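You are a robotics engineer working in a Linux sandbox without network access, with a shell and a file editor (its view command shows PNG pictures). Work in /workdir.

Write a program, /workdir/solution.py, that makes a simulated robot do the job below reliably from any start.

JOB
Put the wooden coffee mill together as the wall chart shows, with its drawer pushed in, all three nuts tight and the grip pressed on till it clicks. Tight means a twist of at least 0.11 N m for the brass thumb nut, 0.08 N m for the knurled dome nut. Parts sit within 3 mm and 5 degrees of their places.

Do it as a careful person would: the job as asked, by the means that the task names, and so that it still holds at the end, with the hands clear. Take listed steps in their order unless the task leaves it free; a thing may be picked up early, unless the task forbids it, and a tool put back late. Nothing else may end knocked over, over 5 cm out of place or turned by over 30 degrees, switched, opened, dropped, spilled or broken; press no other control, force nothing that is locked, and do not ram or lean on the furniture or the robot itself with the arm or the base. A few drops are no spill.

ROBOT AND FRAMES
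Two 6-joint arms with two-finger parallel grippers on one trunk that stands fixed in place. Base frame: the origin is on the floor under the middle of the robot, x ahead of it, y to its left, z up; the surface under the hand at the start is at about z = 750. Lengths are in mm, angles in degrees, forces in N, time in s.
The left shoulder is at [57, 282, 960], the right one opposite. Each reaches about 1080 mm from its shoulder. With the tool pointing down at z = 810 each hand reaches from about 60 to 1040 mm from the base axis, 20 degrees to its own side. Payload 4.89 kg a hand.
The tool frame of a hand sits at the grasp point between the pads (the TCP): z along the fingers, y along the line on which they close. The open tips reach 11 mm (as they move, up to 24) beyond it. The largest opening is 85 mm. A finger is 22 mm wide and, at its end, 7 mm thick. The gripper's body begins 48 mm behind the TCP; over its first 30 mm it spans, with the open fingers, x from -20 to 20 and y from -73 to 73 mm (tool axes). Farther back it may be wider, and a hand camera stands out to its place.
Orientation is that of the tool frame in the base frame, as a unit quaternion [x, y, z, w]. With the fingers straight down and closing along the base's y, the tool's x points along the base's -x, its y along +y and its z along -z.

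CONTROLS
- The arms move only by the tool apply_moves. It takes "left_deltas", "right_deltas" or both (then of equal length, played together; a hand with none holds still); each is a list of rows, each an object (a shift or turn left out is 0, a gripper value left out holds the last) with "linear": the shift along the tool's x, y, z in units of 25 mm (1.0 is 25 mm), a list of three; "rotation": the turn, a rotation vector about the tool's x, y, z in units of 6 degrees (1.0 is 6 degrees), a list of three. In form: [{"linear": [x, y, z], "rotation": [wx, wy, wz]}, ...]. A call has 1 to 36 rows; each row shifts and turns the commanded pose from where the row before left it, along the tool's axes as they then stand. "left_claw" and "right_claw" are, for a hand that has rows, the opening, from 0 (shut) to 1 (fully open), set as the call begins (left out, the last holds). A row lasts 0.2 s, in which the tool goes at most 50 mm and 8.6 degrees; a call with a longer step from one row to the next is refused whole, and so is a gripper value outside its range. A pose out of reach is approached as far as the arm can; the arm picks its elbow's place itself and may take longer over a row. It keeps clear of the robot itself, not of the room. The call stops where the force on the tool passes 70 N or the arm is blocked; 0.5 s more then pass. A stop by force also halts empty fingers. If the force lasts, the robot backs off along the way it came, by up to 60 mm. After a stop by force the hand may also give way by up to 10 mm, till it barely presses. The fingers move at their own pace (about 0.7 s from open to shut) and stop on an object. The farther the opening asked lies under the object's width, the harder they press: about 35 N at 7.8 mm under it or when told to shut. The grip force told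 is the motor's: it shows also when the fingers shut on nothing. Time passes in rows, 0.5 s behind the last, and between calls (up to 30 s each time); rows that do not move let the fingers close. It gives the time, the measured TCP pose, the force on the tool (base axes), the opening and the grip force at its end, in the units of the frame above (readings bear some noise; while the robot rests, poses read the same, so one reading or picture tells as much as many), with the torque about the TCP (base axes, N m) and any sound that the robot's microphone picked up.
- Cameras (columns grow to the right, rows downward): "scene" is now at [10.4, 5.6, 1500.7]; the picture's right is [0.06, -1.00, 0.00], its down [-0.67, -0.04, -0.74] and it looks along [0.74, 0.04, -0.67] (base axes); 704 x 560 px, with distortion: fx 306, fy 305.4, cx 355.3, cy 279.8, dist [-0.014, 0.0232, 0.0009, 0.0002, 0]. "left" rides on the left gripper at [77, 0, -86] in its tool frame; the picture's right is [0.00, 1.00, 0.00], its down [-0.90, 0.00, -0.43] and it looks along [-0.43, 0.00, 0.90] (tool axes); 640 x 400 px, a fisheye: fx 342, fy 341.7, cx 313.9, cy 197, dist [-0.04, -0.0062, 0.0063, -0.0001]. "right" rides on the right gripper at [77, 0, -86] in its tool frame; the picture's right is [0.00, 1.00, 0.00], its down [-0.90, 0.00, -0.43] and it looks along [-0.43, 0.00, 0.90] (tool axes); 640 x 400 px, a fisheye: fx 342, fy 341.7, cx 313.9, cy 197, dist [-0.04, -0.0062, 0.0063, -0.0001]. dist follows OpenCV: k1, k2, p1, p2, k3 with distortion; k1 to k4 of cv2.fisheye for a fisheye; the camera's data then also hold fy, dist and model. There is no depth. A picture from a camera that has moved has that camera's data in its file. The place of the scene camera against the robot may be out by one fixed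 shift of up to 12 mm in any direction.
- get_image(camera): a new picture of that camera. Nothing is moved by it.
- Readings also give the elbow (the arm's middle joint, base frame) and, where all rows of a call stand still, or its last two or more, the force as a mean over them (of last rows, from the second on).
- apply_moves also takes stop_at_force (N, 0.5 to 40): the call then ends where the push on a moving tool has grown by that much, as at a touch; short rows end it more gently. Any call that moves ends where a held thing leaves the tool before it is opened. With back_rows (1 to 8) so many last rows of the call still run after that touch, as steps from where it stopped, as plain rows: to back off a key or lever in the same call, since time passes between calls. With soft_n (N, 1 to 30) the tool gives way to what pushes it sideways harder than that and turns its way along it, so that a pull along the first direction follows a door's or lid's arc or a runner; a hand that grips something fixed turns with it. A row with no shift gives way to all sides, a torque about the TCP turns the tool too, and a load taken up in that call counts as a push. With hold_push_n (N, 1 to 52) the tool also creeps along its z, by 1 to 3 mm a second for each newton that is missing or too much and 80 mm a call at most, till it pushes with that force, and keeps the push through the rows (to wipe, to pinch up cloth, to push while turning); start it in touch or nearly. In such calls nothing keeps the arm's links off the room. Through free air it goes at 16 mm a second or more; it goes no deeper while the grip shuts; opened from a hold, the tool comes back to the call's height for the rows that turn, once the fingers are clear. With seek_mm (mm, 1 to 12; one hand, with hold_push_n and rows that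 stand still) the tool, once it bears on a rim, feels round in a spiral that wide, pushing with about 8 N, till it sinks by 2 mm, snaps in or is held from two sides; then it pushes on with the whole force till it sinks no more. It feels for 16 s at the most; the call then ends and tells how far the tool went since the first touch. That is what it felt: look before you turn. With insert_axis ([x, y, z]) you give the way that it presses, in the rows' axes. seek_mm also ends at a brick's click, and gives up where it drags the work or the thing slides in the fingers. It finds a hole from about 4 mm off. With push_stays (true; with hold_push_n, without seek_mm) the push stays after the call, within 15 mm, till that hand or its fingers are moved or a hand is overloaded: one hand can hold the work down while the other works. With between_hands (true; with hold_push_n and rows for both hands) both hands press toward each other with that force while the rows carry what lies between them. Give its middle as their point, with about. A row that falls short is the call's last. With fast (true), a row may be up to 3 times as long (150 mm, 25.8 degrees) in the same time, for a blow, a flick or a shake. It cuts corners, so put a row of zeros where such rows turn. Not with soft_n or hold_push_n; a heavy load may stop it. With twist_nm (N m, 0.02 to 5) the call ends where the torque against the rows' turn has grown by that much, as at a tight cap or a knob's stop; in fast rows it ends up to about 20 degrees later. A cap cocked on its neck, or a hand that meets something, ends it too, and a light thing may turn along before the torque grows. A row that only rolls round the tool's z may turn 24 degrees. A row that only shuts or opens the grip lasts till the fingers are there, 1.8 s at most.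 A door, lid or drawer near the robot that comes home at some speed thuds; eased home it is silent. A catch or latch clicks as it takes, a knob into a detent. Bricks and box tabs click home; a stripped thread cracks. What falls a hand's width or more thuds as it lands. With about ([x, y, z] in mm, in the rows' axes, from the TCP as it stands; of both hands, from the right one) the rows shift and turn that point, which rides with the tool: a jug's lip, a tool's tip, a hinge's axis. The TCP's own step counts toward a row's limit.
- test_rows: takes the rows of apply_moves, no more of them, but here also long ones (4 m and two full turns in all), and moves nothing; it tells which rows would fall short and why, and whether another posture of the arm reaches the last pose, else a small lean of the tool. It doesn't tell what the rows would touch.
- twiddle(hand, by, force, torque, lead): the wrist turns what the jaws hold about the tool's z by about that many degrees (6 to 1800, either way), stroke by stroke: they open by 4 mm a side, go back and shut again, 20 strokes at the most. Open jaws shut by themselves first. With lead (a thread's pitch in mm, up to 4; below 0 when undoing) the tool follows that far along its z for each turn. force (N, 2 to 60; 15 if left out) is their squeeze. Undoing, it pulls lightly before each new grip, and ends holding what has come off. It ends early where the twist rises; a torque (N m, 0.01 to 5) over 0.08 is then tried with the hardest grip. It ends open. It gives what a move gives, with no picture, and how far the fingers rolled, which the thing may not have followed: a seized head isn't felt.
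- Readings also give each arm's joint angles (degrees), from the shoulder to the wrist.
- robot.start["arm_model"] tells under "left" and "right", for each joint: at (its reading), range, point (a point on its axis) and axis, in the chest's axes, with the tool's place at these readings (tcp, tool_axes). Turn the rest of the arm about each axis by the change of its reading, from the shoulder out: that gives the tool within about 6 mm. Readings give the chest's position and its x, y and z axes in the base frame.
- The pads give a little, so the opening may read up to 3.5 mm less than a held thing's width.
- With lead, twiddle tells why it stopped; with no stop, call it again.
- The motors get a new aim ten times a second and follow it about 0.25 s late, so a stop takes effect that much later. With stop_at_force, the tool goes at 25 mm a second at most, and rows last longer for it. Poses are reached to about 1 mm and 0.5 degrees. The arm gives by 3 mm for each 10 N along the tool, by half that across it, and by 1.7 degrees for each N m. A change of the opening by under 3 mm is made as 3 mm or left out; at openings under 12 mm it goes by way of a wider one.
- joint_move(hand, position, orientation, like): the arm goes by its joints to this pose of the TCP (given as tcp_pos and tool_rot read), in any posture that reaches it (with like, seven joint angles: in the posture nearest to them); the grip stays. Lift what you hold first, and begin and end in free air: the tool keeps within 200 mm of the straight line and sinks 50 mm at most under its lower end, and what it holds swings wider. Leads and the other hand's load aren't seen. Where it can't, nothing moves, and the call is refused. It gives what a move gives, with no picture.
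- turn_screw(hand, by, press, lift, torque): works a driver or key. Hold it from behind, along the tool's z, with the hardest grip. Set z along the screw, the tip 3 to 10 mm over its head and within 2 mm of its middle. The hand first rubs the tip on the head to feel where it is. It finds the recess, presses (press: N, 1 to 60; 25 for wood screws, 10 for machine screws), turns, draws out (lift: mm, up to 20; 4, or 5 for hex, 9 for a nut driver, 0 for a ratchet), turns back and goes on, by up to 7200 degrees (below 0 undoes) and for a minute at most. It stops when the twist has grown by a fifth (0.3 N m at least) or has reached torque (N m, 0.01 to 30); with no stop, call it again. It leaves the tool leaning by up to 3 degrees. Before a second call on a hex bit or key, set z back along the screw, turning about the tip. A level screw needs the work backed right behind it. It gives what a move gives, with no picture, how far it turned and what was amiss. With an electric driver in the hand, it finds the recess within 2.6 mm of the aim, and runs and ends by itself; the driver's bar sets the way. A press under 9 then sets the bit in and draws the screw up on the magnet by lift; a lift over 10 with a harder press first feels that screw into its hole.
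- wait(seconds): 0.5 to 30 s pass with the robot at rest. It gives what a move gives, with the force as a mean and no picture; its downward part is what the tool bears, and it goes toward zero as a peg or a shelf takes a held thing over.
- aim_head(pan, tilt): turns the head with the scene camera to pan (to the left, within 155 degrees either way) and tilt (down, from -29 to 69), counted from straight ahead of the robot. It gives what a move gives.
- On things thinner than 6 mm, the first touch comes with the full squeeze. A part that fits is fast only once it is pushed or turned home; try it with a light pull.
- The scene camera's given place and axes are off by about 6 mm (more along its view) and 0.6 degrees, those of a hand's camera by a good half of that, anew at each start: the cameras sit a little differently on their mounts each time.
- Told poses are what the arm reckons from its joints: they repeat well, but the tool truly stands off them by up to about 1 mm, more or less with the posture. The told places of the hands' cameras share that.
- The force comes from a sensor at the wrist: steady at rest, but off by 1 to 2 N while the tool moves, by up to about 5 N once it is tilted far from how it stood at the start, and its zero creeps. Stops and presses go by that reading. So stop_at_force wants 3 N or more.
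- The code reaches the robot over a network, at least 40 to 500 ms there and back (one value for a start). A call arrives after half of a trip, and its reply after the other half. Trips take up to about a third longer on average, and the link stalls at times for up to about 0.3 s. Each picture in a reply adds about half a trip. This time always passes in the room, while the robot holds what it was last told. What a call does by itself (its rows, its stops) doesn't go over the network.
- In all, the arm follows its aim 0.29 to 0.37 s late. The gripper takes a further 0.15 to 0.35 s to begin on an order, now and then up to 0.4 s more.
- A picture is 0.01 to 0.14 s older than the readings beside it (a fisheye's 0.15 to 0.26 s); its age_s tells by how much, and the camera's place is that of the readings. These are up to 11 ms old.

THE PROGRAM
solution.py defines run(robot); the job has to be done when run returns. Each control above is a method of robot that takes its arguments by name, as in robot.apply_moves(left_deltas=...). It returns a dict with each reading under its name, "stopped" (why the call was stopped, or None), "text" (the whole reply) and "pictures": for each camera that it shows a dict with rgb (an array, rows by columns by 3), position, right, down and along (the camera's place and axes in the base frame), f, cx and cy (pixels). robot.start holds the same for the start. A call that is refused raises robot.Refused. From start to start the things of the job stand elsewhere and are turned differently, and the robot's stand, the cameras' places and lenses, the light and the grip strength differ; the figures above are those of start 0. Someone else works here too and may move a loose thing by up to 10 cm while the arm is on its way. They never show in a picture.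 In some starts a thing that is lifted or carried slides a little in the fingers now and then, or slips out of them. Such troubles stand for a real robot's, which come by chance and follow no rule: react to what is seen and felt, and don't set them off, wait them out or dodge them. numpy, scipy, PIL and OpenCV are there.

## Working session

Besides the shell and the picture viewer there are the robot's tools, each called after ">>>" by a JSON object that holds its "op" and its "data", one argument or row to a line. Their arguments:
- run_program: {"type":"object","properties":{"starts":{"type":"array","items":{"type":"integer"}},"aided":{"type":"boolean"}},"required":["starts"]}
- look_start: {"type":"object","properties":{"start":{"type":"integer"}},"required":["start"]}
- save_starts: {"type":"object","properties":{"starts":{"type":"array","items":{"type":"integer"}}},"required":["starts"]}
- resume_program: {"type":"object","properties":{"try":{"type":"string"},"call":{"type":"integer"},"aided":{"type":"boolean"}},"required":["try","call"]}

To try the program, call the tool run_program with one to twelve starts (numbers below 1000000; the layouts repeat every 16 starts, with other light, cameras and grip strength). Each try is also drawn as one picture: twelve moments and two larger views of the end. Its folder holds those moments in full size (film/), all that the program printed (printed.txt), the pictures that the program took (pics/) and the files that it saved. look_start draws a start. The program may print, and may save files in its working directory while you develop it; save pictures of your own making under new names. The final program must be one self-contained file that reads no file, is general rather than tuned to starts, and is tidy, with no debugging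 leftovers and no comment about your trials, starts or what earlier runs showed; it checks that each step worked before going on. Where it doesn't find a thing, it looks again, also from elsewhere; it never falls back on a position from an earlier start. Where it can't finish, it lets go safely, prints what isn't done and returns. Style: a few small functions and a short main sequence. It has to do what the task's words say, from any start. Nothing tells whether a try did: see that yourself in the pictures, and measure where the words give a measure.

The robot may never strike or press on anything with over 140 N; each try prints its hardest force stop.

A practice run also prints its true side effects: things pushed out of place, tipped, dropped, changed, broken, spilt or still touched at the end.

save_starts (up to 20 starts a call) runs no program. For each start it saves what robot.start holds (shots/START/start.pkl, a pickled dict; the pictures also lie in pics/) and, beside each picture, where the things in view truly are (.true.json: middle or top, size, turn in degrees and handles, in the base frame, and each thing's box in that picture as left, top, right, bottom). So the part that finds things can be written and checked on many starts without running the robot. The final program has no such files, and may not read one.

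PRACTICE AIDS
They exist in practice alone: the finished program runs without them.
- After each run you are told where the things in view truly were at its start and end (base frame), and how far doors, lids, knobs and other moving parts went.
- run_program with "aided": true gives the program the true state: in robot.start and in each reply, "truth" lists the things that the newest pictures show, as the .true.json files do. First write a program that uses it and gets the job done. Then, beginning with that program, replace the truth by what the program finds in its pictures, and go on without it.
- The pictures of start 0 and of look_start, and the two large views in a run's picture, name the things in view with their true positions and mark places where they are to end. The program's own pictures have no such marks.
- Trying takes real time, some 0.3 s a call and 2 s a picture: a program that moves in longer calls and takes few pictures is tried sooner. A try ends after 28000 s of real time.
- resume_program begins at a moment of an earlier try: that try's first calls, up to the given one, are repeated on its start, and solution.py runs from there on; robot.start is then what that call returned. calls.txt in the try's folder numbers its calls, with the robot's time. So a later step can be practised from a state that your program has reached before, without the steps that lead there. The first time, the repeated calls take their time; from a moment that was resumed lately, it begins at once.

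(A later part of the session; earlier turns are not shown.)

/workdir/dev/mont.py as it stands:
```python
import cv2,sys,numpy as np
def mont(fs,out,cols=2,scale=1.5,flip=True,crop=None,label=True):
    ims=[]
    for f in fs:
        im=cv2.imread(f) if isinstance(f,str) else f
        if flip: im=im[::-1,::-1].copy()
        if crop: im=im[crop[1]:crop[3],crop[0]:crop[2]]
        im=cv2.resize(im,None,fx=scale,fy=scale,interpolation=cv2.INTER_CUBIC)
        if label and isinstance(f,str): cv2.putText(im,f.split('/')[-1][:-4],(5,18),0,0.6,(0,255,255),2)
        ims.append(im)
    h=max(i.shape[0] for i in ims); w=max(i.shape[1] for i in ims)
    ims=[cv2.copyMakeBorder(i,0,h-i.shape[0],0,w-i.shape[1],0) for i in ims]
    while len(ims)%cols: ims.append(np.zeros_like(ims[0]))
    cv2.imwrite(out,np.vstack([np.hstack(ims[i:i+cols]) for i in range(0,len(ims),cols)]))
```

>>> {"op": "run_program", "data": {
  "starts": [11]
}}

```text
start 11: the program ran to its end; ended at 303 s after 196 calls; force stops 0; side effects: none; picture: runs/005_start11/film.png
truly, at the start (base frame, mm): coffee mill body middle [690.0, 20.0, 820.0], turned -90.0 degrees; grounds drawer middle [716.0, 227.0, 773.0], turned -92.0 degrees; black bridge middle [689.0, 134.0, 765.0], turned -2.0 degrees; mill spindle middle [727.0, -215.0, 813.0], turned -90.0 degrees; grinding ring middle [799.0, -211.0, 764.0], turned -90.0 degrees; copper hopper middle [787.0, -113.0, 773.0], turned -90.0 degrees; white spacer middle [630.0, -221.0, 760.0], turned -60.0 degrees; setting wheel middle [655.0, -91.0, 758.0], turned 100.0 degrees; mill crank middle [714.0, -123.0, 765.0], turned -90.0 degrees; brass thumb nut middle [623.0, 258.0, 761.0], turned -92.0 degrees; brass thumb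 nut middle [621.0, 206.0, 761.0], turned -92.0 degrees; knurled dome nut middle [652.0, -155.0, 764.0], turned -135.0 degrees; wooden crank grip middle [547.0, -85.0, 763.0], turned -107.0 degrees; mug middle [670.0, 345.0, 797.0], turned 110.0 degrees; left mill tray middle [691.0, 194.0, 756.0], turned -92.0 degrees; opened yoghurt bottle middle [815.0, 250.0, 799.0], turned 80.0 degrees
truly, at the end (base frame, mm): coffee mill body middle [690.0, 20.0, 820.0], turned -90.0 degrees; grounds drawer middle [704.0, 199.0, 773.0], turned -92.0 degrees; black bridge middle [689.0, 134.0, 765.0], turned -2.0 degrees; mill spindle middle [727.0, -215.0, 813.0], turned -90.0 degrees; grinding ring middle [799.0, -211.0, 764.0], turned -90.0 degrees; copper hopper middle [787.0, -113.0, 773.0], turned -90.0 degrees; white spacer middle [630.0, -221.0, 760.0], turned -60.0 degrees; setting wheel middle [655.0, -91.0, 758.0], turned 100.0 degrees; mill crank middle [714.0, -123.0, 765.0], turned -90.0 degrees; brass thumb nut middle [623.0, 258.0, 761.0], turned -92.0 degrees; brass thumb nut middle [621.0, 206.0, 761.0], turned -92.0 degrees; knurled dome nut middle [652.0, -155.0, 764.0], turned -135.0 degrees; wooden crank grip middle [547.0, -85.0, 763.0], turned -107.0 degrees; left mill tray middle [691.0, 194.0, 756.0], turned -92.0 degrees; mug middle [670.0, 345.0, 797.0], turned 110.0 degrees; opened yoghurt bottle middle [815.0, 250.0, 799.0], turned 80.0 degrees
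960. ] -> [694.9  27.7 959.9] rot err 0.28 [-0.3 -0.1  0.7] 85.1 None [] 238.4
left go [694.7  28.1 934.4] -> [694.8  28.9 933.9] rot err 0.49 [ 0.  -0.3  0.7] 85.1 None [] 239.7
left go [ 694.7   28.8 1031.4] -> [ 693.8   28.9 1030.8] rot err 0.00 [-0.2 -0.5 -0.6] 85.1 None [] 243.2
left go [ 703.8   20.  1031.4] -> [ 704.6   19.2 1031.9] rot err 0.24 [ 0.8  0.6 -0.8] 85.1 None [] 247.5
left go [ 703.8   20.  1031.4] -> [ 703.4   20.5 1031.8] rot err 0.24 [ 0.2  0.4 -0.3] 85.1 None [] 248.7
left go [ 731.4  227.  1031.8] -> [ 730.8  226.4 1030.6] rot err 0.59 [ 0.4 -0.2  0.2] 85.1 None [] 252.9
left go [731.4 227.  873.6] -> [731.7 227.5 873.4] rot err 0.17 [0.9 0.8 0.2] 85.1 None [] 254.8
left go [731.5 227.6 960. ] -> [731.8 227.8 959.8] rot err 0.11 [-0.4  0.1 -0.5] 85.1 None [] 258.3
left go [667.6 227.  960. ] -> [667.4 226.3 960.3] rot err 0.37 [ 1.6 -2.   0.1] 85.1 None [] 260.5
left go [667.6 227.  861.6] -> [667.9 227.1 861. ] rot err 0.36 [ 0.4 -1.9  0.5] 85.1 None [] 262.1
left go [668.  227.1 960. ] -> [668.1 227.2 960.4] rot err 0.00 [ 0.2 -2.1 -0.5] 85.1 None [] 265.7
left go [694.6 285.7 960. ] -> [694.5 285.2 960.2] rot err 0.38 [ 0.  -0.9 -0.6] 85.1 None [] 268.6
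left go [694.6 285.7 886.5] -> [694.9 286.  886.9] rot err 0.44 [-0.6 -0.9 -0.4] 85.1 None [] 270.0
left go [695.  286.1 960. ] -> [693.9 286.4 960.2] rot err 0.00 [ 0.  -1.9 -1.6] 85.1 None [] 273.4
left go [689.  132.2 960. ] -> [688.6 132.  959.3] rot err 0.46 [ 0.1 -0.4  0.2] 85.1 None [] 275.4
left go [689.  132.2 878.9] -> [689.9 131.9 878.5] rot err 0.29 [-0.1 -1.2  0.3] 85.1 None [] 277.1
left go [689.7 131.9 960. ] -> [689.5 131.9 960.1] rot err 0.23 [ 0.9 -0.2 -0.7] 85.1 None [] 280.7
left go [640.6 151.  960. ] -> [640.5 151.2 960.4] rot err 0.15 [ 0.6 -0.7 -0.2] 85.1 None [] 283.7
left go [640.6 151.  843.5] -> [639.8 151.1 843.3] rot err 0.19 [ 0.6 -1.4 -0.1] 85.1 None [] 285.3
left go [639.8 151.1 960. ] -> [640.5 150.7 959.8] rot err 0.00 [ 0.2 -1.5 -0.8] 85.1 None [] 288.9
left go [641.9 216.  960. ] -> [642.2 216.1 959.9] rot err 0.28 [-0.1 -1.2 -1. ] 85.1 None [] 290.9
left go [641.9 216.  792.3] -> [641.6 215.6 792.9] rot err 0.26 [ 0.  -0.7  0.2] 85.1 None [] 293.0
left go [641.4 215.7 960. ] -> [640.6 215.3 959.6] rot err 0.62 [ 0.2 -0.8 -0.9] 85.1 None [] 297.0
left go [623.4 216.  960. ] -> [623.8 216.1 960.3] rot err 0.36 [ 0.5 -1.9  0. ] 85.1 None [] 298.8
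left go [623.4 216.  798.5] -> [623.7 215.6 798.5] rot err 0.23 [ 0.2 -1.8  0.2] 85.1 None [] 300.8
```

```bash
cd /workdir; head -45 runs/005_start11/printed.txt; python3 -c "
import sys,glob,pickle; sys.path.insert(0,'dev')
from mont import *
P=pickle.load(open('runs/005_start11/survey.pkl','rb'))
print([(i,p['name']) for i,p in enumerate(P)])
ims=[p['rgb'][...,::-1].copy() for p in P]
mont(ims[8:13]+ims[13:20],'pics/a.png',4,2,crop=(200,50,440,350))
"
```

```text
left go [ 500.  400. 1050.] -> [ 499.6  399.4 1050.4] rot err 0.26 [ 0.4 -0.5  0.1] 85.1 None [] 2.1
right go [ 650. -100. 1000.] -> [ 650.2  -99.5 1000.2] rot err 0.00 [0.  0.  0.2] 85.1 None [] 4.3
right go [ 650. -100. 1000.] -> [ 650.1 -100.3  999.8] rot err 0.00 [0.1 0.3 0.1] 85.1 None [] 5.5
right go [ 650. -100. 1000.] -> [ 650.1 -100.3  999.8] rot err 0.00 [0.4 0.3 0.1] 85.1 None [] 6.8
right go [ 650. -100. 1000.] -> [ 649.4  -99.5 1000.1] rot err 0.00 [0.2 0.1 0.4] 85.1 None [] 8.0
zero [ 649.4  -99.5 1000. ] [0. 1. 0. 0.]
zero [ 649.4  -99.5 1000. ] [0. 1. 0. 0.]
zero [ 649.4  -99.5 1000. ] [0. 1. 0. 0.]
0.2 [ 649.4  -99.5 1000. ] [0. 1. 0. 0.]
0.2 [ 649.4  -99.5 1000. ] [0. 1. 0. 0.]
0.2 [ 649.4  -99.5 1000. ] [0. 1. 0. 0.]
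wait [ 649.4  -99.5 1000. ] [0. 1. 0. 0.]
wait [ 649.4  -99.5 1000. ] [0. 1. 0. 0.]
t: 18.2
left_tcp_pos: [500.0, 399.2, 1050.5]
left_tool_rot: [0.0, 1.0, 0.0, 0.0]
left_force: [0.1, -0.7, -0.3]
left_mean force: [0.13, -0.74, -0.25]
left_ft_torque: [0.12, 0.01, 0.0]
left_finger_gap: 85.1
left_gripper_force: 0.1
left_joint angles: [-15.0, -8.4, 0.0, 111.4, 102.9, 90.0, -15.0]
left_elbow: [2.1, 396.9, 1380.1]
right_tcp_pos: [649.4, -99.5, 1000.0]
right_tool_rot: [0.0, 1.0, 0.0, 0.0]
right_force: [0.2, 0.1, 0.0]
right_mean force: [0.35, 0.15, 0.19]
right_ft_torque: [-0.01, 0.01, 0.01]
right_finger_gap: 85.1
right_gripper_force: 0.1
right_joint angles: [17.0, 24.9, 0.0, 80.4, 105.3, 90.0, 17.0]
right_elbow: [229.0, -361.1, 1344.7]
chest position: [0.1, -0.2, 959.9]
chest axes: [[1.0, 0.0, 0.0], [0.0, 1.0, 0.0], [0.0, 0.0, 1.0]]
head pan, tilt: [-2.6, 46.8]
right go [ 680.6   20.  1000. ] -> [680.5  20.1 999.8] rot err 0.11 [ 0.1 -0.4  0.1] 85.1 None [] 20.1
right go [680.6  20.  934.4] -> [680.3  20.2 934.6] rot err 0.00 [ 0.1 -0.3  0.1] 85.1 None [] 21.5
right go [680.3  20.1 960. ] -> [680.4  20.1 960.1] rot err 0.00 [-0.2  0.   0.1] 85.1 None [] 24.7
right go [685.3  28.1 960. ] -> [684.9  27.9 960.3] rot err 0.15 [-0.2  0.  -0.3] 85.1 None [] 27.4
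right go [685.3  28.1 934.4] -> [686.2  28.6 934.4] rot err 0.11 [ 0.2 -0.2  0.2] 85.1 None [] 28.6
right go [686.2  28.5 960. ] -> [685.9  28.5 959.9] rot err 0.11 [-0.4 -0.1  0. ] 85.1 None [] 31.8
right go [685.3  11.9 960. ] -> [685.3  11.6 960.2] rot err 0.52 [ 0.1 -0.2  0.2] 85.1 None [] 36.0
right go [685.3  11.9 934.4] -> [685.2  11.7 934.3] rot err 0.15 [ 0.1 -0.1  0.3] 85.1 None [] 37.3
right go [685.2  11.5 960. ] -> [685.2  11.6 960.3] rot err 0.00 [0.  0.1 0. ] 85.1 None [] 40.4
right go [694.7  11.9 960. ] -> [695.3  11.9 960.4] rot err 0.11 [-0.1  0.  -0.2] 85.1 None [] 43.1
[(0, 'body'), (1, 'body'), (2, 'body'), (3, 'body'), (4, 'body'), (5, 'body'), (6, 'body'), (7, 'body'), (8, 'post'), (9, 'spindle'), (10, 'spindle'), (11, 'spindle'), (12, 'spindle'), (13, 'ring'), (14, 'ring'), (15, 'hopper'), (16, 'hopper'), (17, 'crank'), (18, 'crank'), (19, 'small'), (20, 'small'), (21, 'spacer'), (22, 'spacer'), (23, 'grip'), (24, 'grip'), (25, 'body'), (26, 'body'), (27, 'body'), (28, 'body'), (29, 'body'), (30, 'drawer'), (31, 'drawer'), (32, 'drawer'), (33, 'bridge'), (34, 'bridge'), (35, 'nut'), (36, 'nut')]
```

View /workdir/pics/a.png

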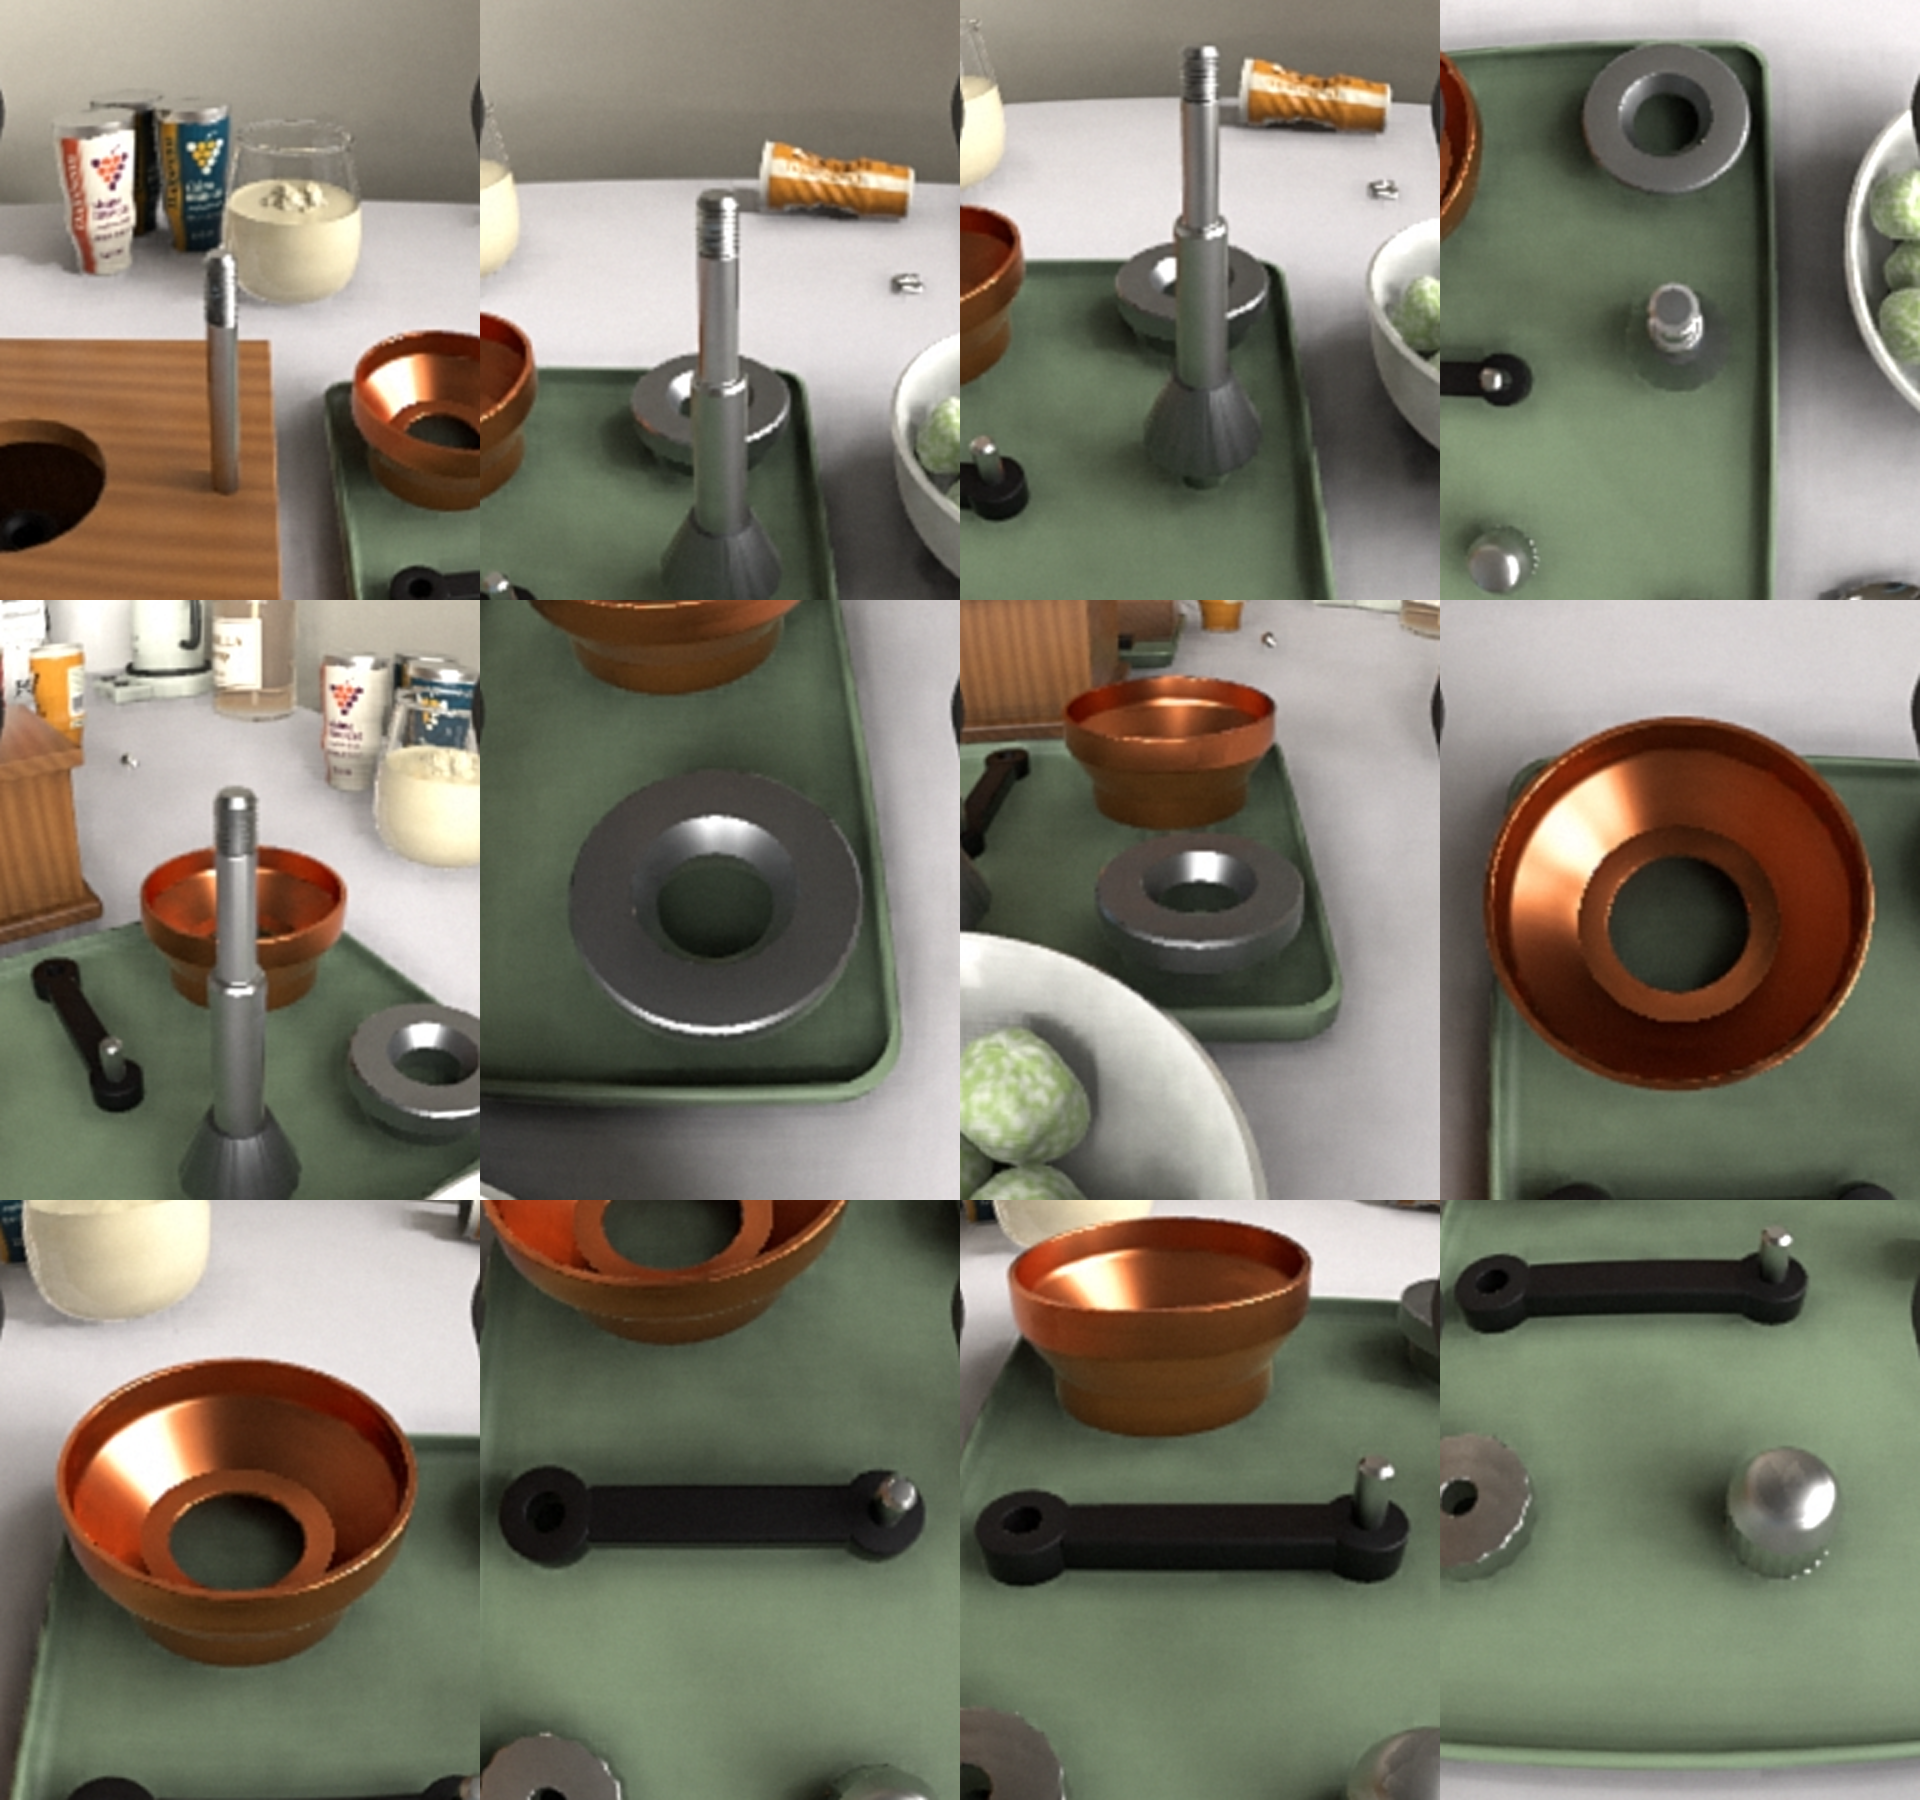

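```bash
cd /workdir; cat > dev/geo0.py <<'E'
import numpy as np, cv2, pickle
from scipy.spatial.transform import Rotation as Rot
from scipy.optimize import least_squares
from scipy.ndimage import map_coordinates
class View:
    def __init__(s, pic, mount=np.zeros(6)):
        s.pic = pic
        s.R0 = Rot.from_matrix(np.column_stack([pic['right'], pic['down'], pic['along']])).as_matrix()
        s.img = cv2.GaussianBlur(np.sqrt(pic['rgb'].astype(np.float32) / 255), (0, 0), 0.7)
        s.set(mount)
    def set(s, m):
        s.R = s.R0 @ Rot.from_rotvec(np.radians(m[3:])).as_matrix(); s.c = s.pic['position'] + s.R0 @ m[:3]
    def project(s, P):
        q = (np.asarray(P, float) - s.c) @ s.R; p = s.pic; k = p['dist']
        r = np.hypot(q[..., 0], q[..., 1]) + 1e-9; t = np.arctan2(r, q[..., 2]); t2 = t * t
        d = t * (1 + t2 * (k[0] + t2 * (k[1] + t2 * (k[2] + t2 * k[3])))) / r
        return np.stack([p['cx'] + p['f'] * d * q[..., 0], p['cy'] + p['fy'] * d * q[..., 1]], -1)
    def ray(s, uv):
        p = s.pic; k = p['dist']; uv = np.asarray(uv, float)
        x, y = (uv[..., 0] - p['cx']) / p['f'], (uv[..., 1] - p['cy']) / p['fy']
        d = np.hypot(x, y) + 1e-12; t = d.copy()
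        for _ in range(10):
            t2 = t * t; t = d / (1 + t2 * (k[0] + t2 * (k[1] + t2 * (k[2] + t2 * k[3]))))
        return np.stack([x / d * np.sin(t), y / d * np.sin(t), np.cos(t)], -1) @ s.R.T
    def at(s, uv, z):
        r = s.ray(uv); return s.c + r * ((z - s.c[2]) / r[..., 2])[..., None]
    def sample(s, uv):
        return np.stack([map_coordinates(s.img[..., c], [uv[..., 1], uv[..., 0]], order=1, mode='nearest') for c in range(3)], -1)
    def match(s, P, T, w):
        uv = s.project(P); t = s.project(P + 0.1 * T) - uv; t /= np.linalg.norm(t, axis=1)[:, None]; n = t[:, ::-1] * [1, -1]
        o = np.arange(-w - .5, w + .51, .25)
        prof = sum(s.sample(uv[:, None] + o[None, :, None] * n[:, None] + k * t[:, None]) for k in (-1, 0, 1)) / 3
        g = np.linalg.norm(prof[:, 4:] - prof[:, :-4], axis=-1); o = o[2:-2]
        i = g.argmax(1); ok = (i > 0) & (i < len(o) - 1) & (uv > 5).all(1) & (uv < [635, 395]).all(1)
        return uv + o[i][:, None] * n, n, g.max(1) * ok
def plane_view(v, origin, ex, ey, xs, ys, res):
    X, Y = np.meshgrid(np.arange(xs[0], xs[1], res if xs[1]>xs[0] else -res), np.arange(ys[0], ys[1], res if ys[1]>ys[0] else -res))
    uv = v.project(np.array(origin) + X[..., None] * np.array(ex) + Y[..., None] * np.array(ey)).astype(np.float32)
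    return cv2.remap(v.pic['rgb'][..., ::-1].copy(), uv[..., 0], uv[..., 1], cv2.INTER_CUBIC)
E
cat > dev/cal0.py <<'E'
from geo0 import *
from mont import mont
P = pickle.load(open('../runs/005_start11/survey.pkl', 'rb'))
def model(g):
    x, y, yaw, z, a, b, r = g
    u = np.linspace(-.9, .9, 30); pts = []; T = []
    for sg in (-1, 1):
        pts += [np.c_[u * a, sg * b + 0 * u], np.c_[sg * a + 0 * u, u * b]]; T += [np.tile([1, 0], (30, 1)), np.tile([0, 1], (30, 1))]
    th = np.linspace(0, 2 * np.pi, 40, endpoint=False)
    pts.append(r * np.c_[np.cos(th), np.sin(th)]); T.append(np.c_[-np.sin(th), np.cos(th)])
    R = Rot.from_euler('z', yaw, degrees=True)
    pts = np.vstack(pts); T = np.vstack(T)
    return R.apply(np.c_[pts, 0 * pts[:, 0]]) + [x, y, z], R.apply(np.c_[T, 0 * T[:, 0]])
v = View(P[0])
for z in (830,835,840,845): print(z, v.at(np.array([[639-x,399-y] for x,y in [(0,0)]]),z))
ims=[]
for i in range(8):
    v = View(P[i]); im = cv2.resize(P[i]['rgb'][..., ::-1], None, fx=2, fy=2)
    for p in v.project(model([690,20,0,836,60,60,22])[0]): cv2.circle(im, tuple((p*2+.5).round().astype(int)), 1, (0,255,0), -1)
    ims.append(im)
mont([ims[i] for i in (0,2,4,6)],'../pics/a.png',2,0.75)
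E
cd dev; python3 cal0.py
```

```text
830 [[1464.82175242 1138.9114086   830.        ]]
835 [[1442.25969715 1109.63847797  835.        ]]
840 [[1419.69764188 1080.36554734  840.        ]]
845 [[1397.13558661 1051.09261672  845.        ]]
```

View /workdir/pics/a.png

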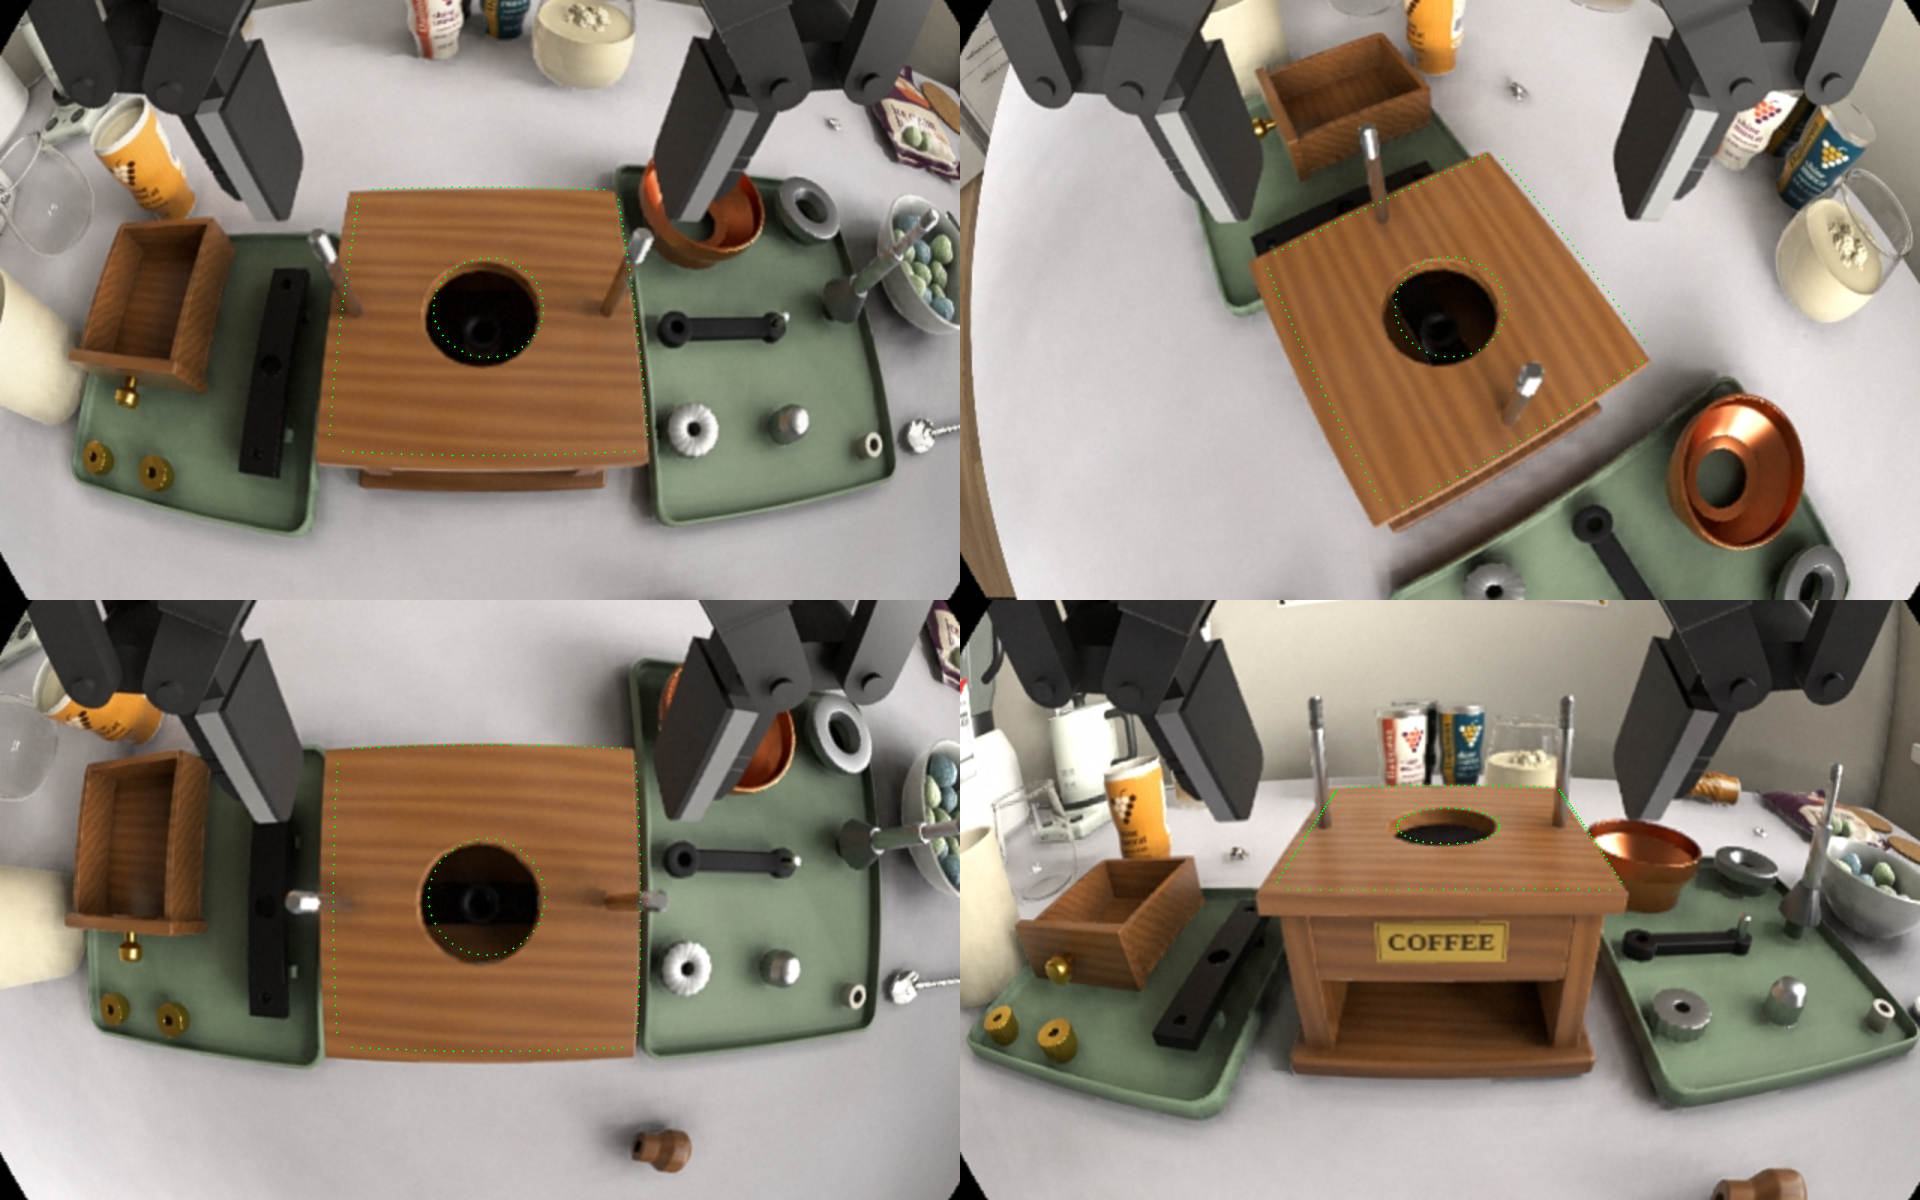

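```bash
cd /workdir/dev; cat > cal1.py <<'E'
from geo0 import *
from mont import mont
np.set_printoptions(precision=2, suppress=True, linewidth=150)
P = pickle.load(open('../runs/005_start11/survey.pkl', 'rb'))
def model(g):
    x, y, yaw, z, a, b, r = g
    u = np.linspace(-.9, .9, 30); pts = []; T = []
    for sg in (-1, 1):
        pts += [np.c_[u * a, sg * b + 0 * u], np.c_[sg * a + 0 * u, u * b]]; T += [np.tile([1, 0], (30, 1)), np.tile([0, 1], (30, 1))]
    th = np.linspace(0, 2 * np.pi, 40, endpoint=False)
    pts.append(r * np.c_[np.cos(th), np.sin(th)]); T.append(np.c_[-np.sin(th), np.cos(th)])
    R = Rot.from_euler('z', yaw, degrees=True)
    pts = np.vstack(pts); T = np.vstack(T)
    N = np.c_[T[:,1], -T[:,0]]; N *= np.sign((N*pts).sum(1))[:,None]; N[120:] *= -1
    return R.apply(np.c_[pts, 0 * pts[:, 0]]) + [x, y, z], R.apply(np.c_[T, 0 * T[:, 0]]), R.apply(np.c_[N, 0*N[:,0]])
M={}
for side, idx in (('right', range(8)), ('left', range(25, 30))):
    V = [View(P[i]) for i in idx]
    x = np.r_[690, 20, 0, 836, 62, 62, 23, np.zeros(6)]
    for w in (8, 6, 4, 3, 2, 2):
        X, T, N = model(x[:7]); obs = []
        for v in V:
            v.set(x[7:]); uv, n, g = v.match(X, T, w)
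            sil = ((v.c - X) * N).sum(1) < 0
            obs.append((uv, n, (g > 0.04) & sil))
        def res(x):
            X = model(x[:7])[0]; out = []
            for v, (uv, n, ok) in zip(V, obs):
                v.set(x[7:]); out.append(((v.project(X) - uv) * n).sum(1)[ok])
            return np.concatenate(out)
        s = least_squares(res, x, loss='cauchy', f_scale=w / 6); x = s.x
    print(side, x, np.median(np.abs(s.fun)), len(s.fun))
    M[side] = x[7:]
    # per view pose with the mount held
    for v, (uv, n, ok) in zip(V, obs):
        v.set(x[7:])
        s = least_squares(lambda q: ((v.project(model(np.r_[q, x[4:7]])[0]) - uv) * n).sum(1)[ok], x[:4], loss='cauchy', f_scale=.3)
        print('   ', s.x, np.median(np.abs(s.fun)), ok.sum())
pickle.dump(M, open('mount11.pkl', 'wb'))
E
python3 cal1.py
```

```text
right [688.7   19.67   0.18 835.17  59.67  60.11  21.61  -1.89   0.86   9.46  -0.05  -0.33  -0.1 ] 0.2491141225369382 784
    [688.6   19.63   0.1  835.3 ] 0.24148665490253918 100
    [688.69  19.58   0.21 835.21] 0.1538405099272105 96
    [688.63  19.74   0.21 834.95] 0.13106016791344585 105
    [688.75  19.85   0.16 835.19] 0.10905003879935035 104
    [688.74  19.74   0.14 835.2 ] 0.21221565839704268 114
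    [688.48  19.67   0.1  835.78] 0.20019980672951784 104
    [689.76  19.57   0.19 835.04] 0.26509995089488225 92
    [689.07  20.37   0.26 834.77] 0.15731567936932192 69
left [689.73  19.19   0.5  835.03  59.36  60.    21.43  -1.83   0.2    5.07  -0.01   0.08  -0.39] 0.24742324161784246 514
    [690.02  19.01   0.43 834.64] 0.238866432746776 98
    [689.7   19.29   0.57 835.  ] 0.15638419809129336 105
    [689.81  19.24   0.65 834.94] 0.1795655264182889 91
    [689.75  19.55   0.44 835.23] 0.13184831617491954 93
    [689.73  19.18   0.48 835.01] 0.2462536272315368 127
```

```bash
cd /workdir/dev; cat > meas.py <<'E'
from geo0 import *
from mont import mont
P = pickle.load(open('../runs/005_start11/survey.pkl', 'rb')); M = pickle.load(open('mount11.pkl', 'rb'))
def V(i): return View(P[i], M[P[i]['side']])
def grid(im, xs, ys, res, step=5):
    im = im.copy()
    for k, (a, b) in enumerate((xs, ys)):
        for t in range(int(np.ceil(min(a, b) / step)) * step, int(max(a, b)) + 1, step):
            p = int(round(abs(t - a) / res)); ov = im.copy()
            cv2.line(ov, (p, 0) if k == 0 else (0, p), (p, 9999) if k == 0 else (9999, p), (255, 255, 0), 1)
            im = cv2.addWeighted(ov, .45 if t % (2*step) == 0 else .15, im, .55 if t % (2*step) == 0 else .85, 0)
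            if t % (2*step) == 0: cv2.putText(im, str(t), (p + 2, 12) if k == 0 else (2, p - 2), 0, .45, (0, 255, 255), 1)
    return im
def side(i, xy, w, zs, res=.1, z0=754, gain=1):
    v = V(i); d = np.array(xy) - v.c[:2]; d /= np.linalg.norm(d)
    im = plane_view(v, [*xy, z0], [d[1], -d[0], 0], [0, 0, 1], (-w, w), zs[::-1], res)
    return grid((255*(im/255)**(1/gain)).astype(np.uint8), (-w, w), zs[::-1], res)
def top(i, xyz, xs, ys, res=.1, yaw=0, gain=1):
    c, s = np.cos(np.radians(yaw)), np.sin(np.radians(yaw))
    im = plane_view(V(i), xyz, [-s, c, 0], [c, s, 0], ys[::-1], xs[::-1], res)
    return grid((255*(im/255)**(1/gain)).astype(np.uint8), ys[::-1], xs[::-1], res)
E
python3 -c "
from meas import *
mont([side(10,(726,-215),22,(-10,125),.125),side(12,(726,-215),22,(-10,125),.125),side(8,(689,-30),22,(70,150),.125,750),side(7,(689,-30),22,(70,150),.125,750)],'../pics/a.png',4,1,False)
"
```

```text
(no output)
```

View /workdir/pics/a.png

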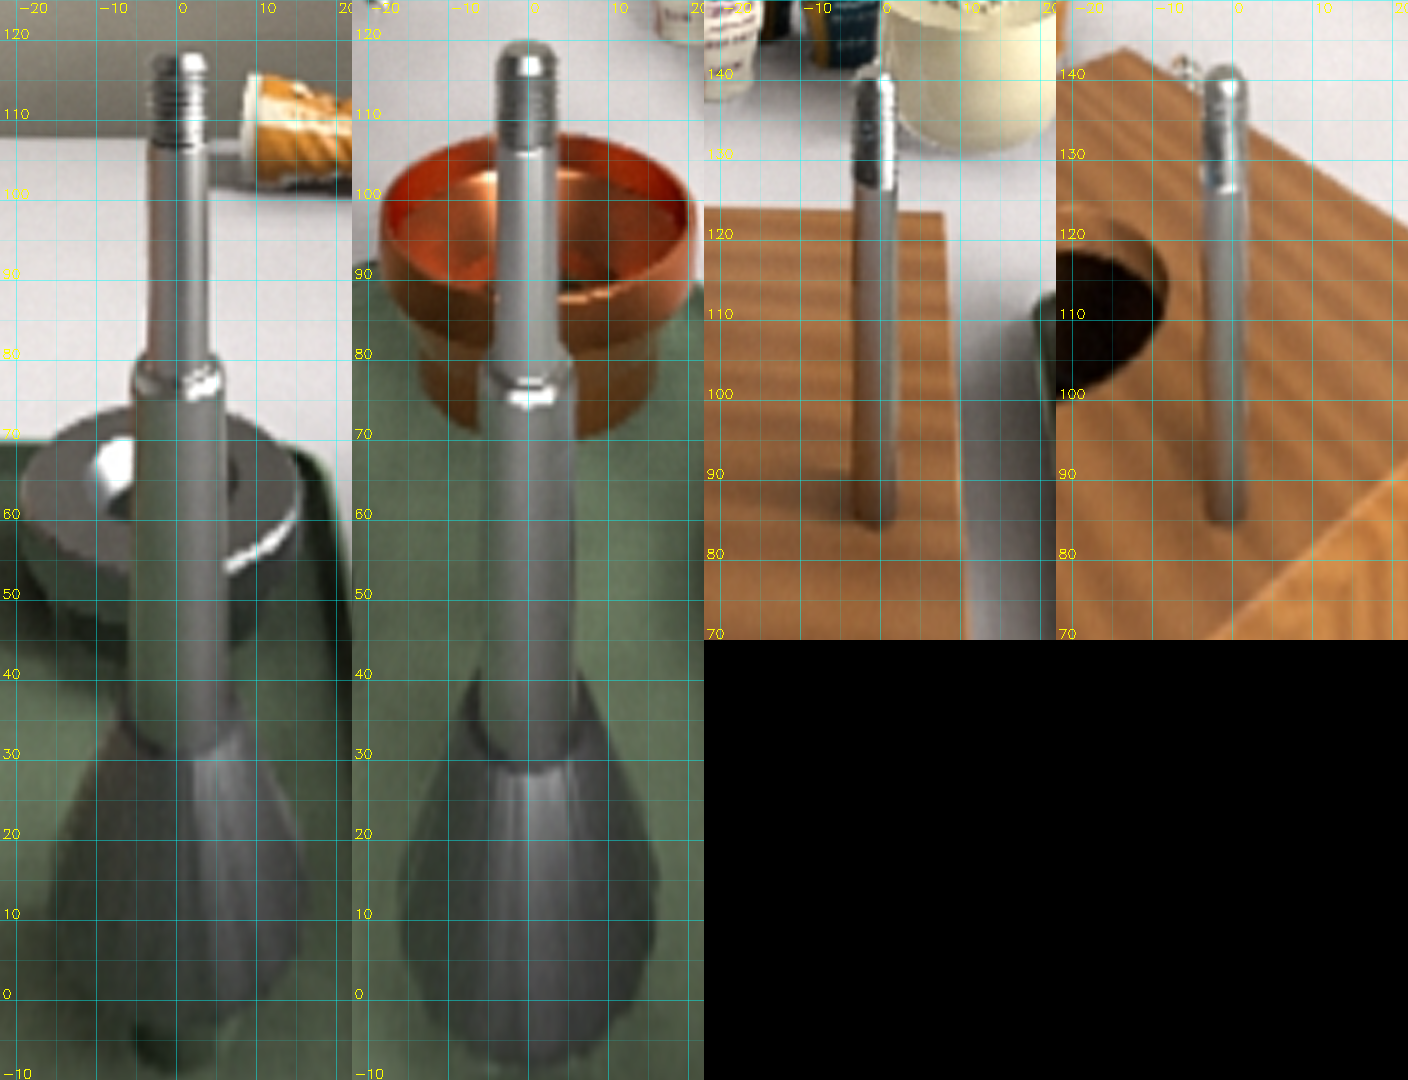

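```bash
cd /workdir/dev; python3 -c "
from meas import *
mont([top(13,(798,-211,775),(-32,32),(-32,32),.125,0,1.3),side(14,(798,-211),32,(-25,39),.125,754,1.5),top(15,(786,-113,792),(-45,45),(-45,45),.176),
side(18,(786,-113),45,(-30,60),.176),top(17,(713,-123,763),(-20,20),(-48,48),.187,0,2),side(18,(713,-123),48,(-15,30),.187,754,2),
side(20,(654,-91),20,(-15,25),.1),side(20,(651,-155),20,(-15,25),.1),side(22,(629,-221),20,(-15,25),.1)],'../pics/a.png',3,1,False)
mont([top(23,(546,-85,763.5),(-20,20),(-22,22),.1,-17),top(24,(546,-85,763.5),(-22,22),(-22,22),.1,-107),side(36,(620.7,205.3),20,(-15,25),.1),top(35,(620.7,205.3,768),(-20,20),(-20,20),.1),
top(19,(654,-91,763),(-20,20),(-20,20),.1),top(21,(629,-221,766),(-20,20),(-20,20),.1)],'../pics/b.png',3,1,False)
"
```

```text
(no output)
```

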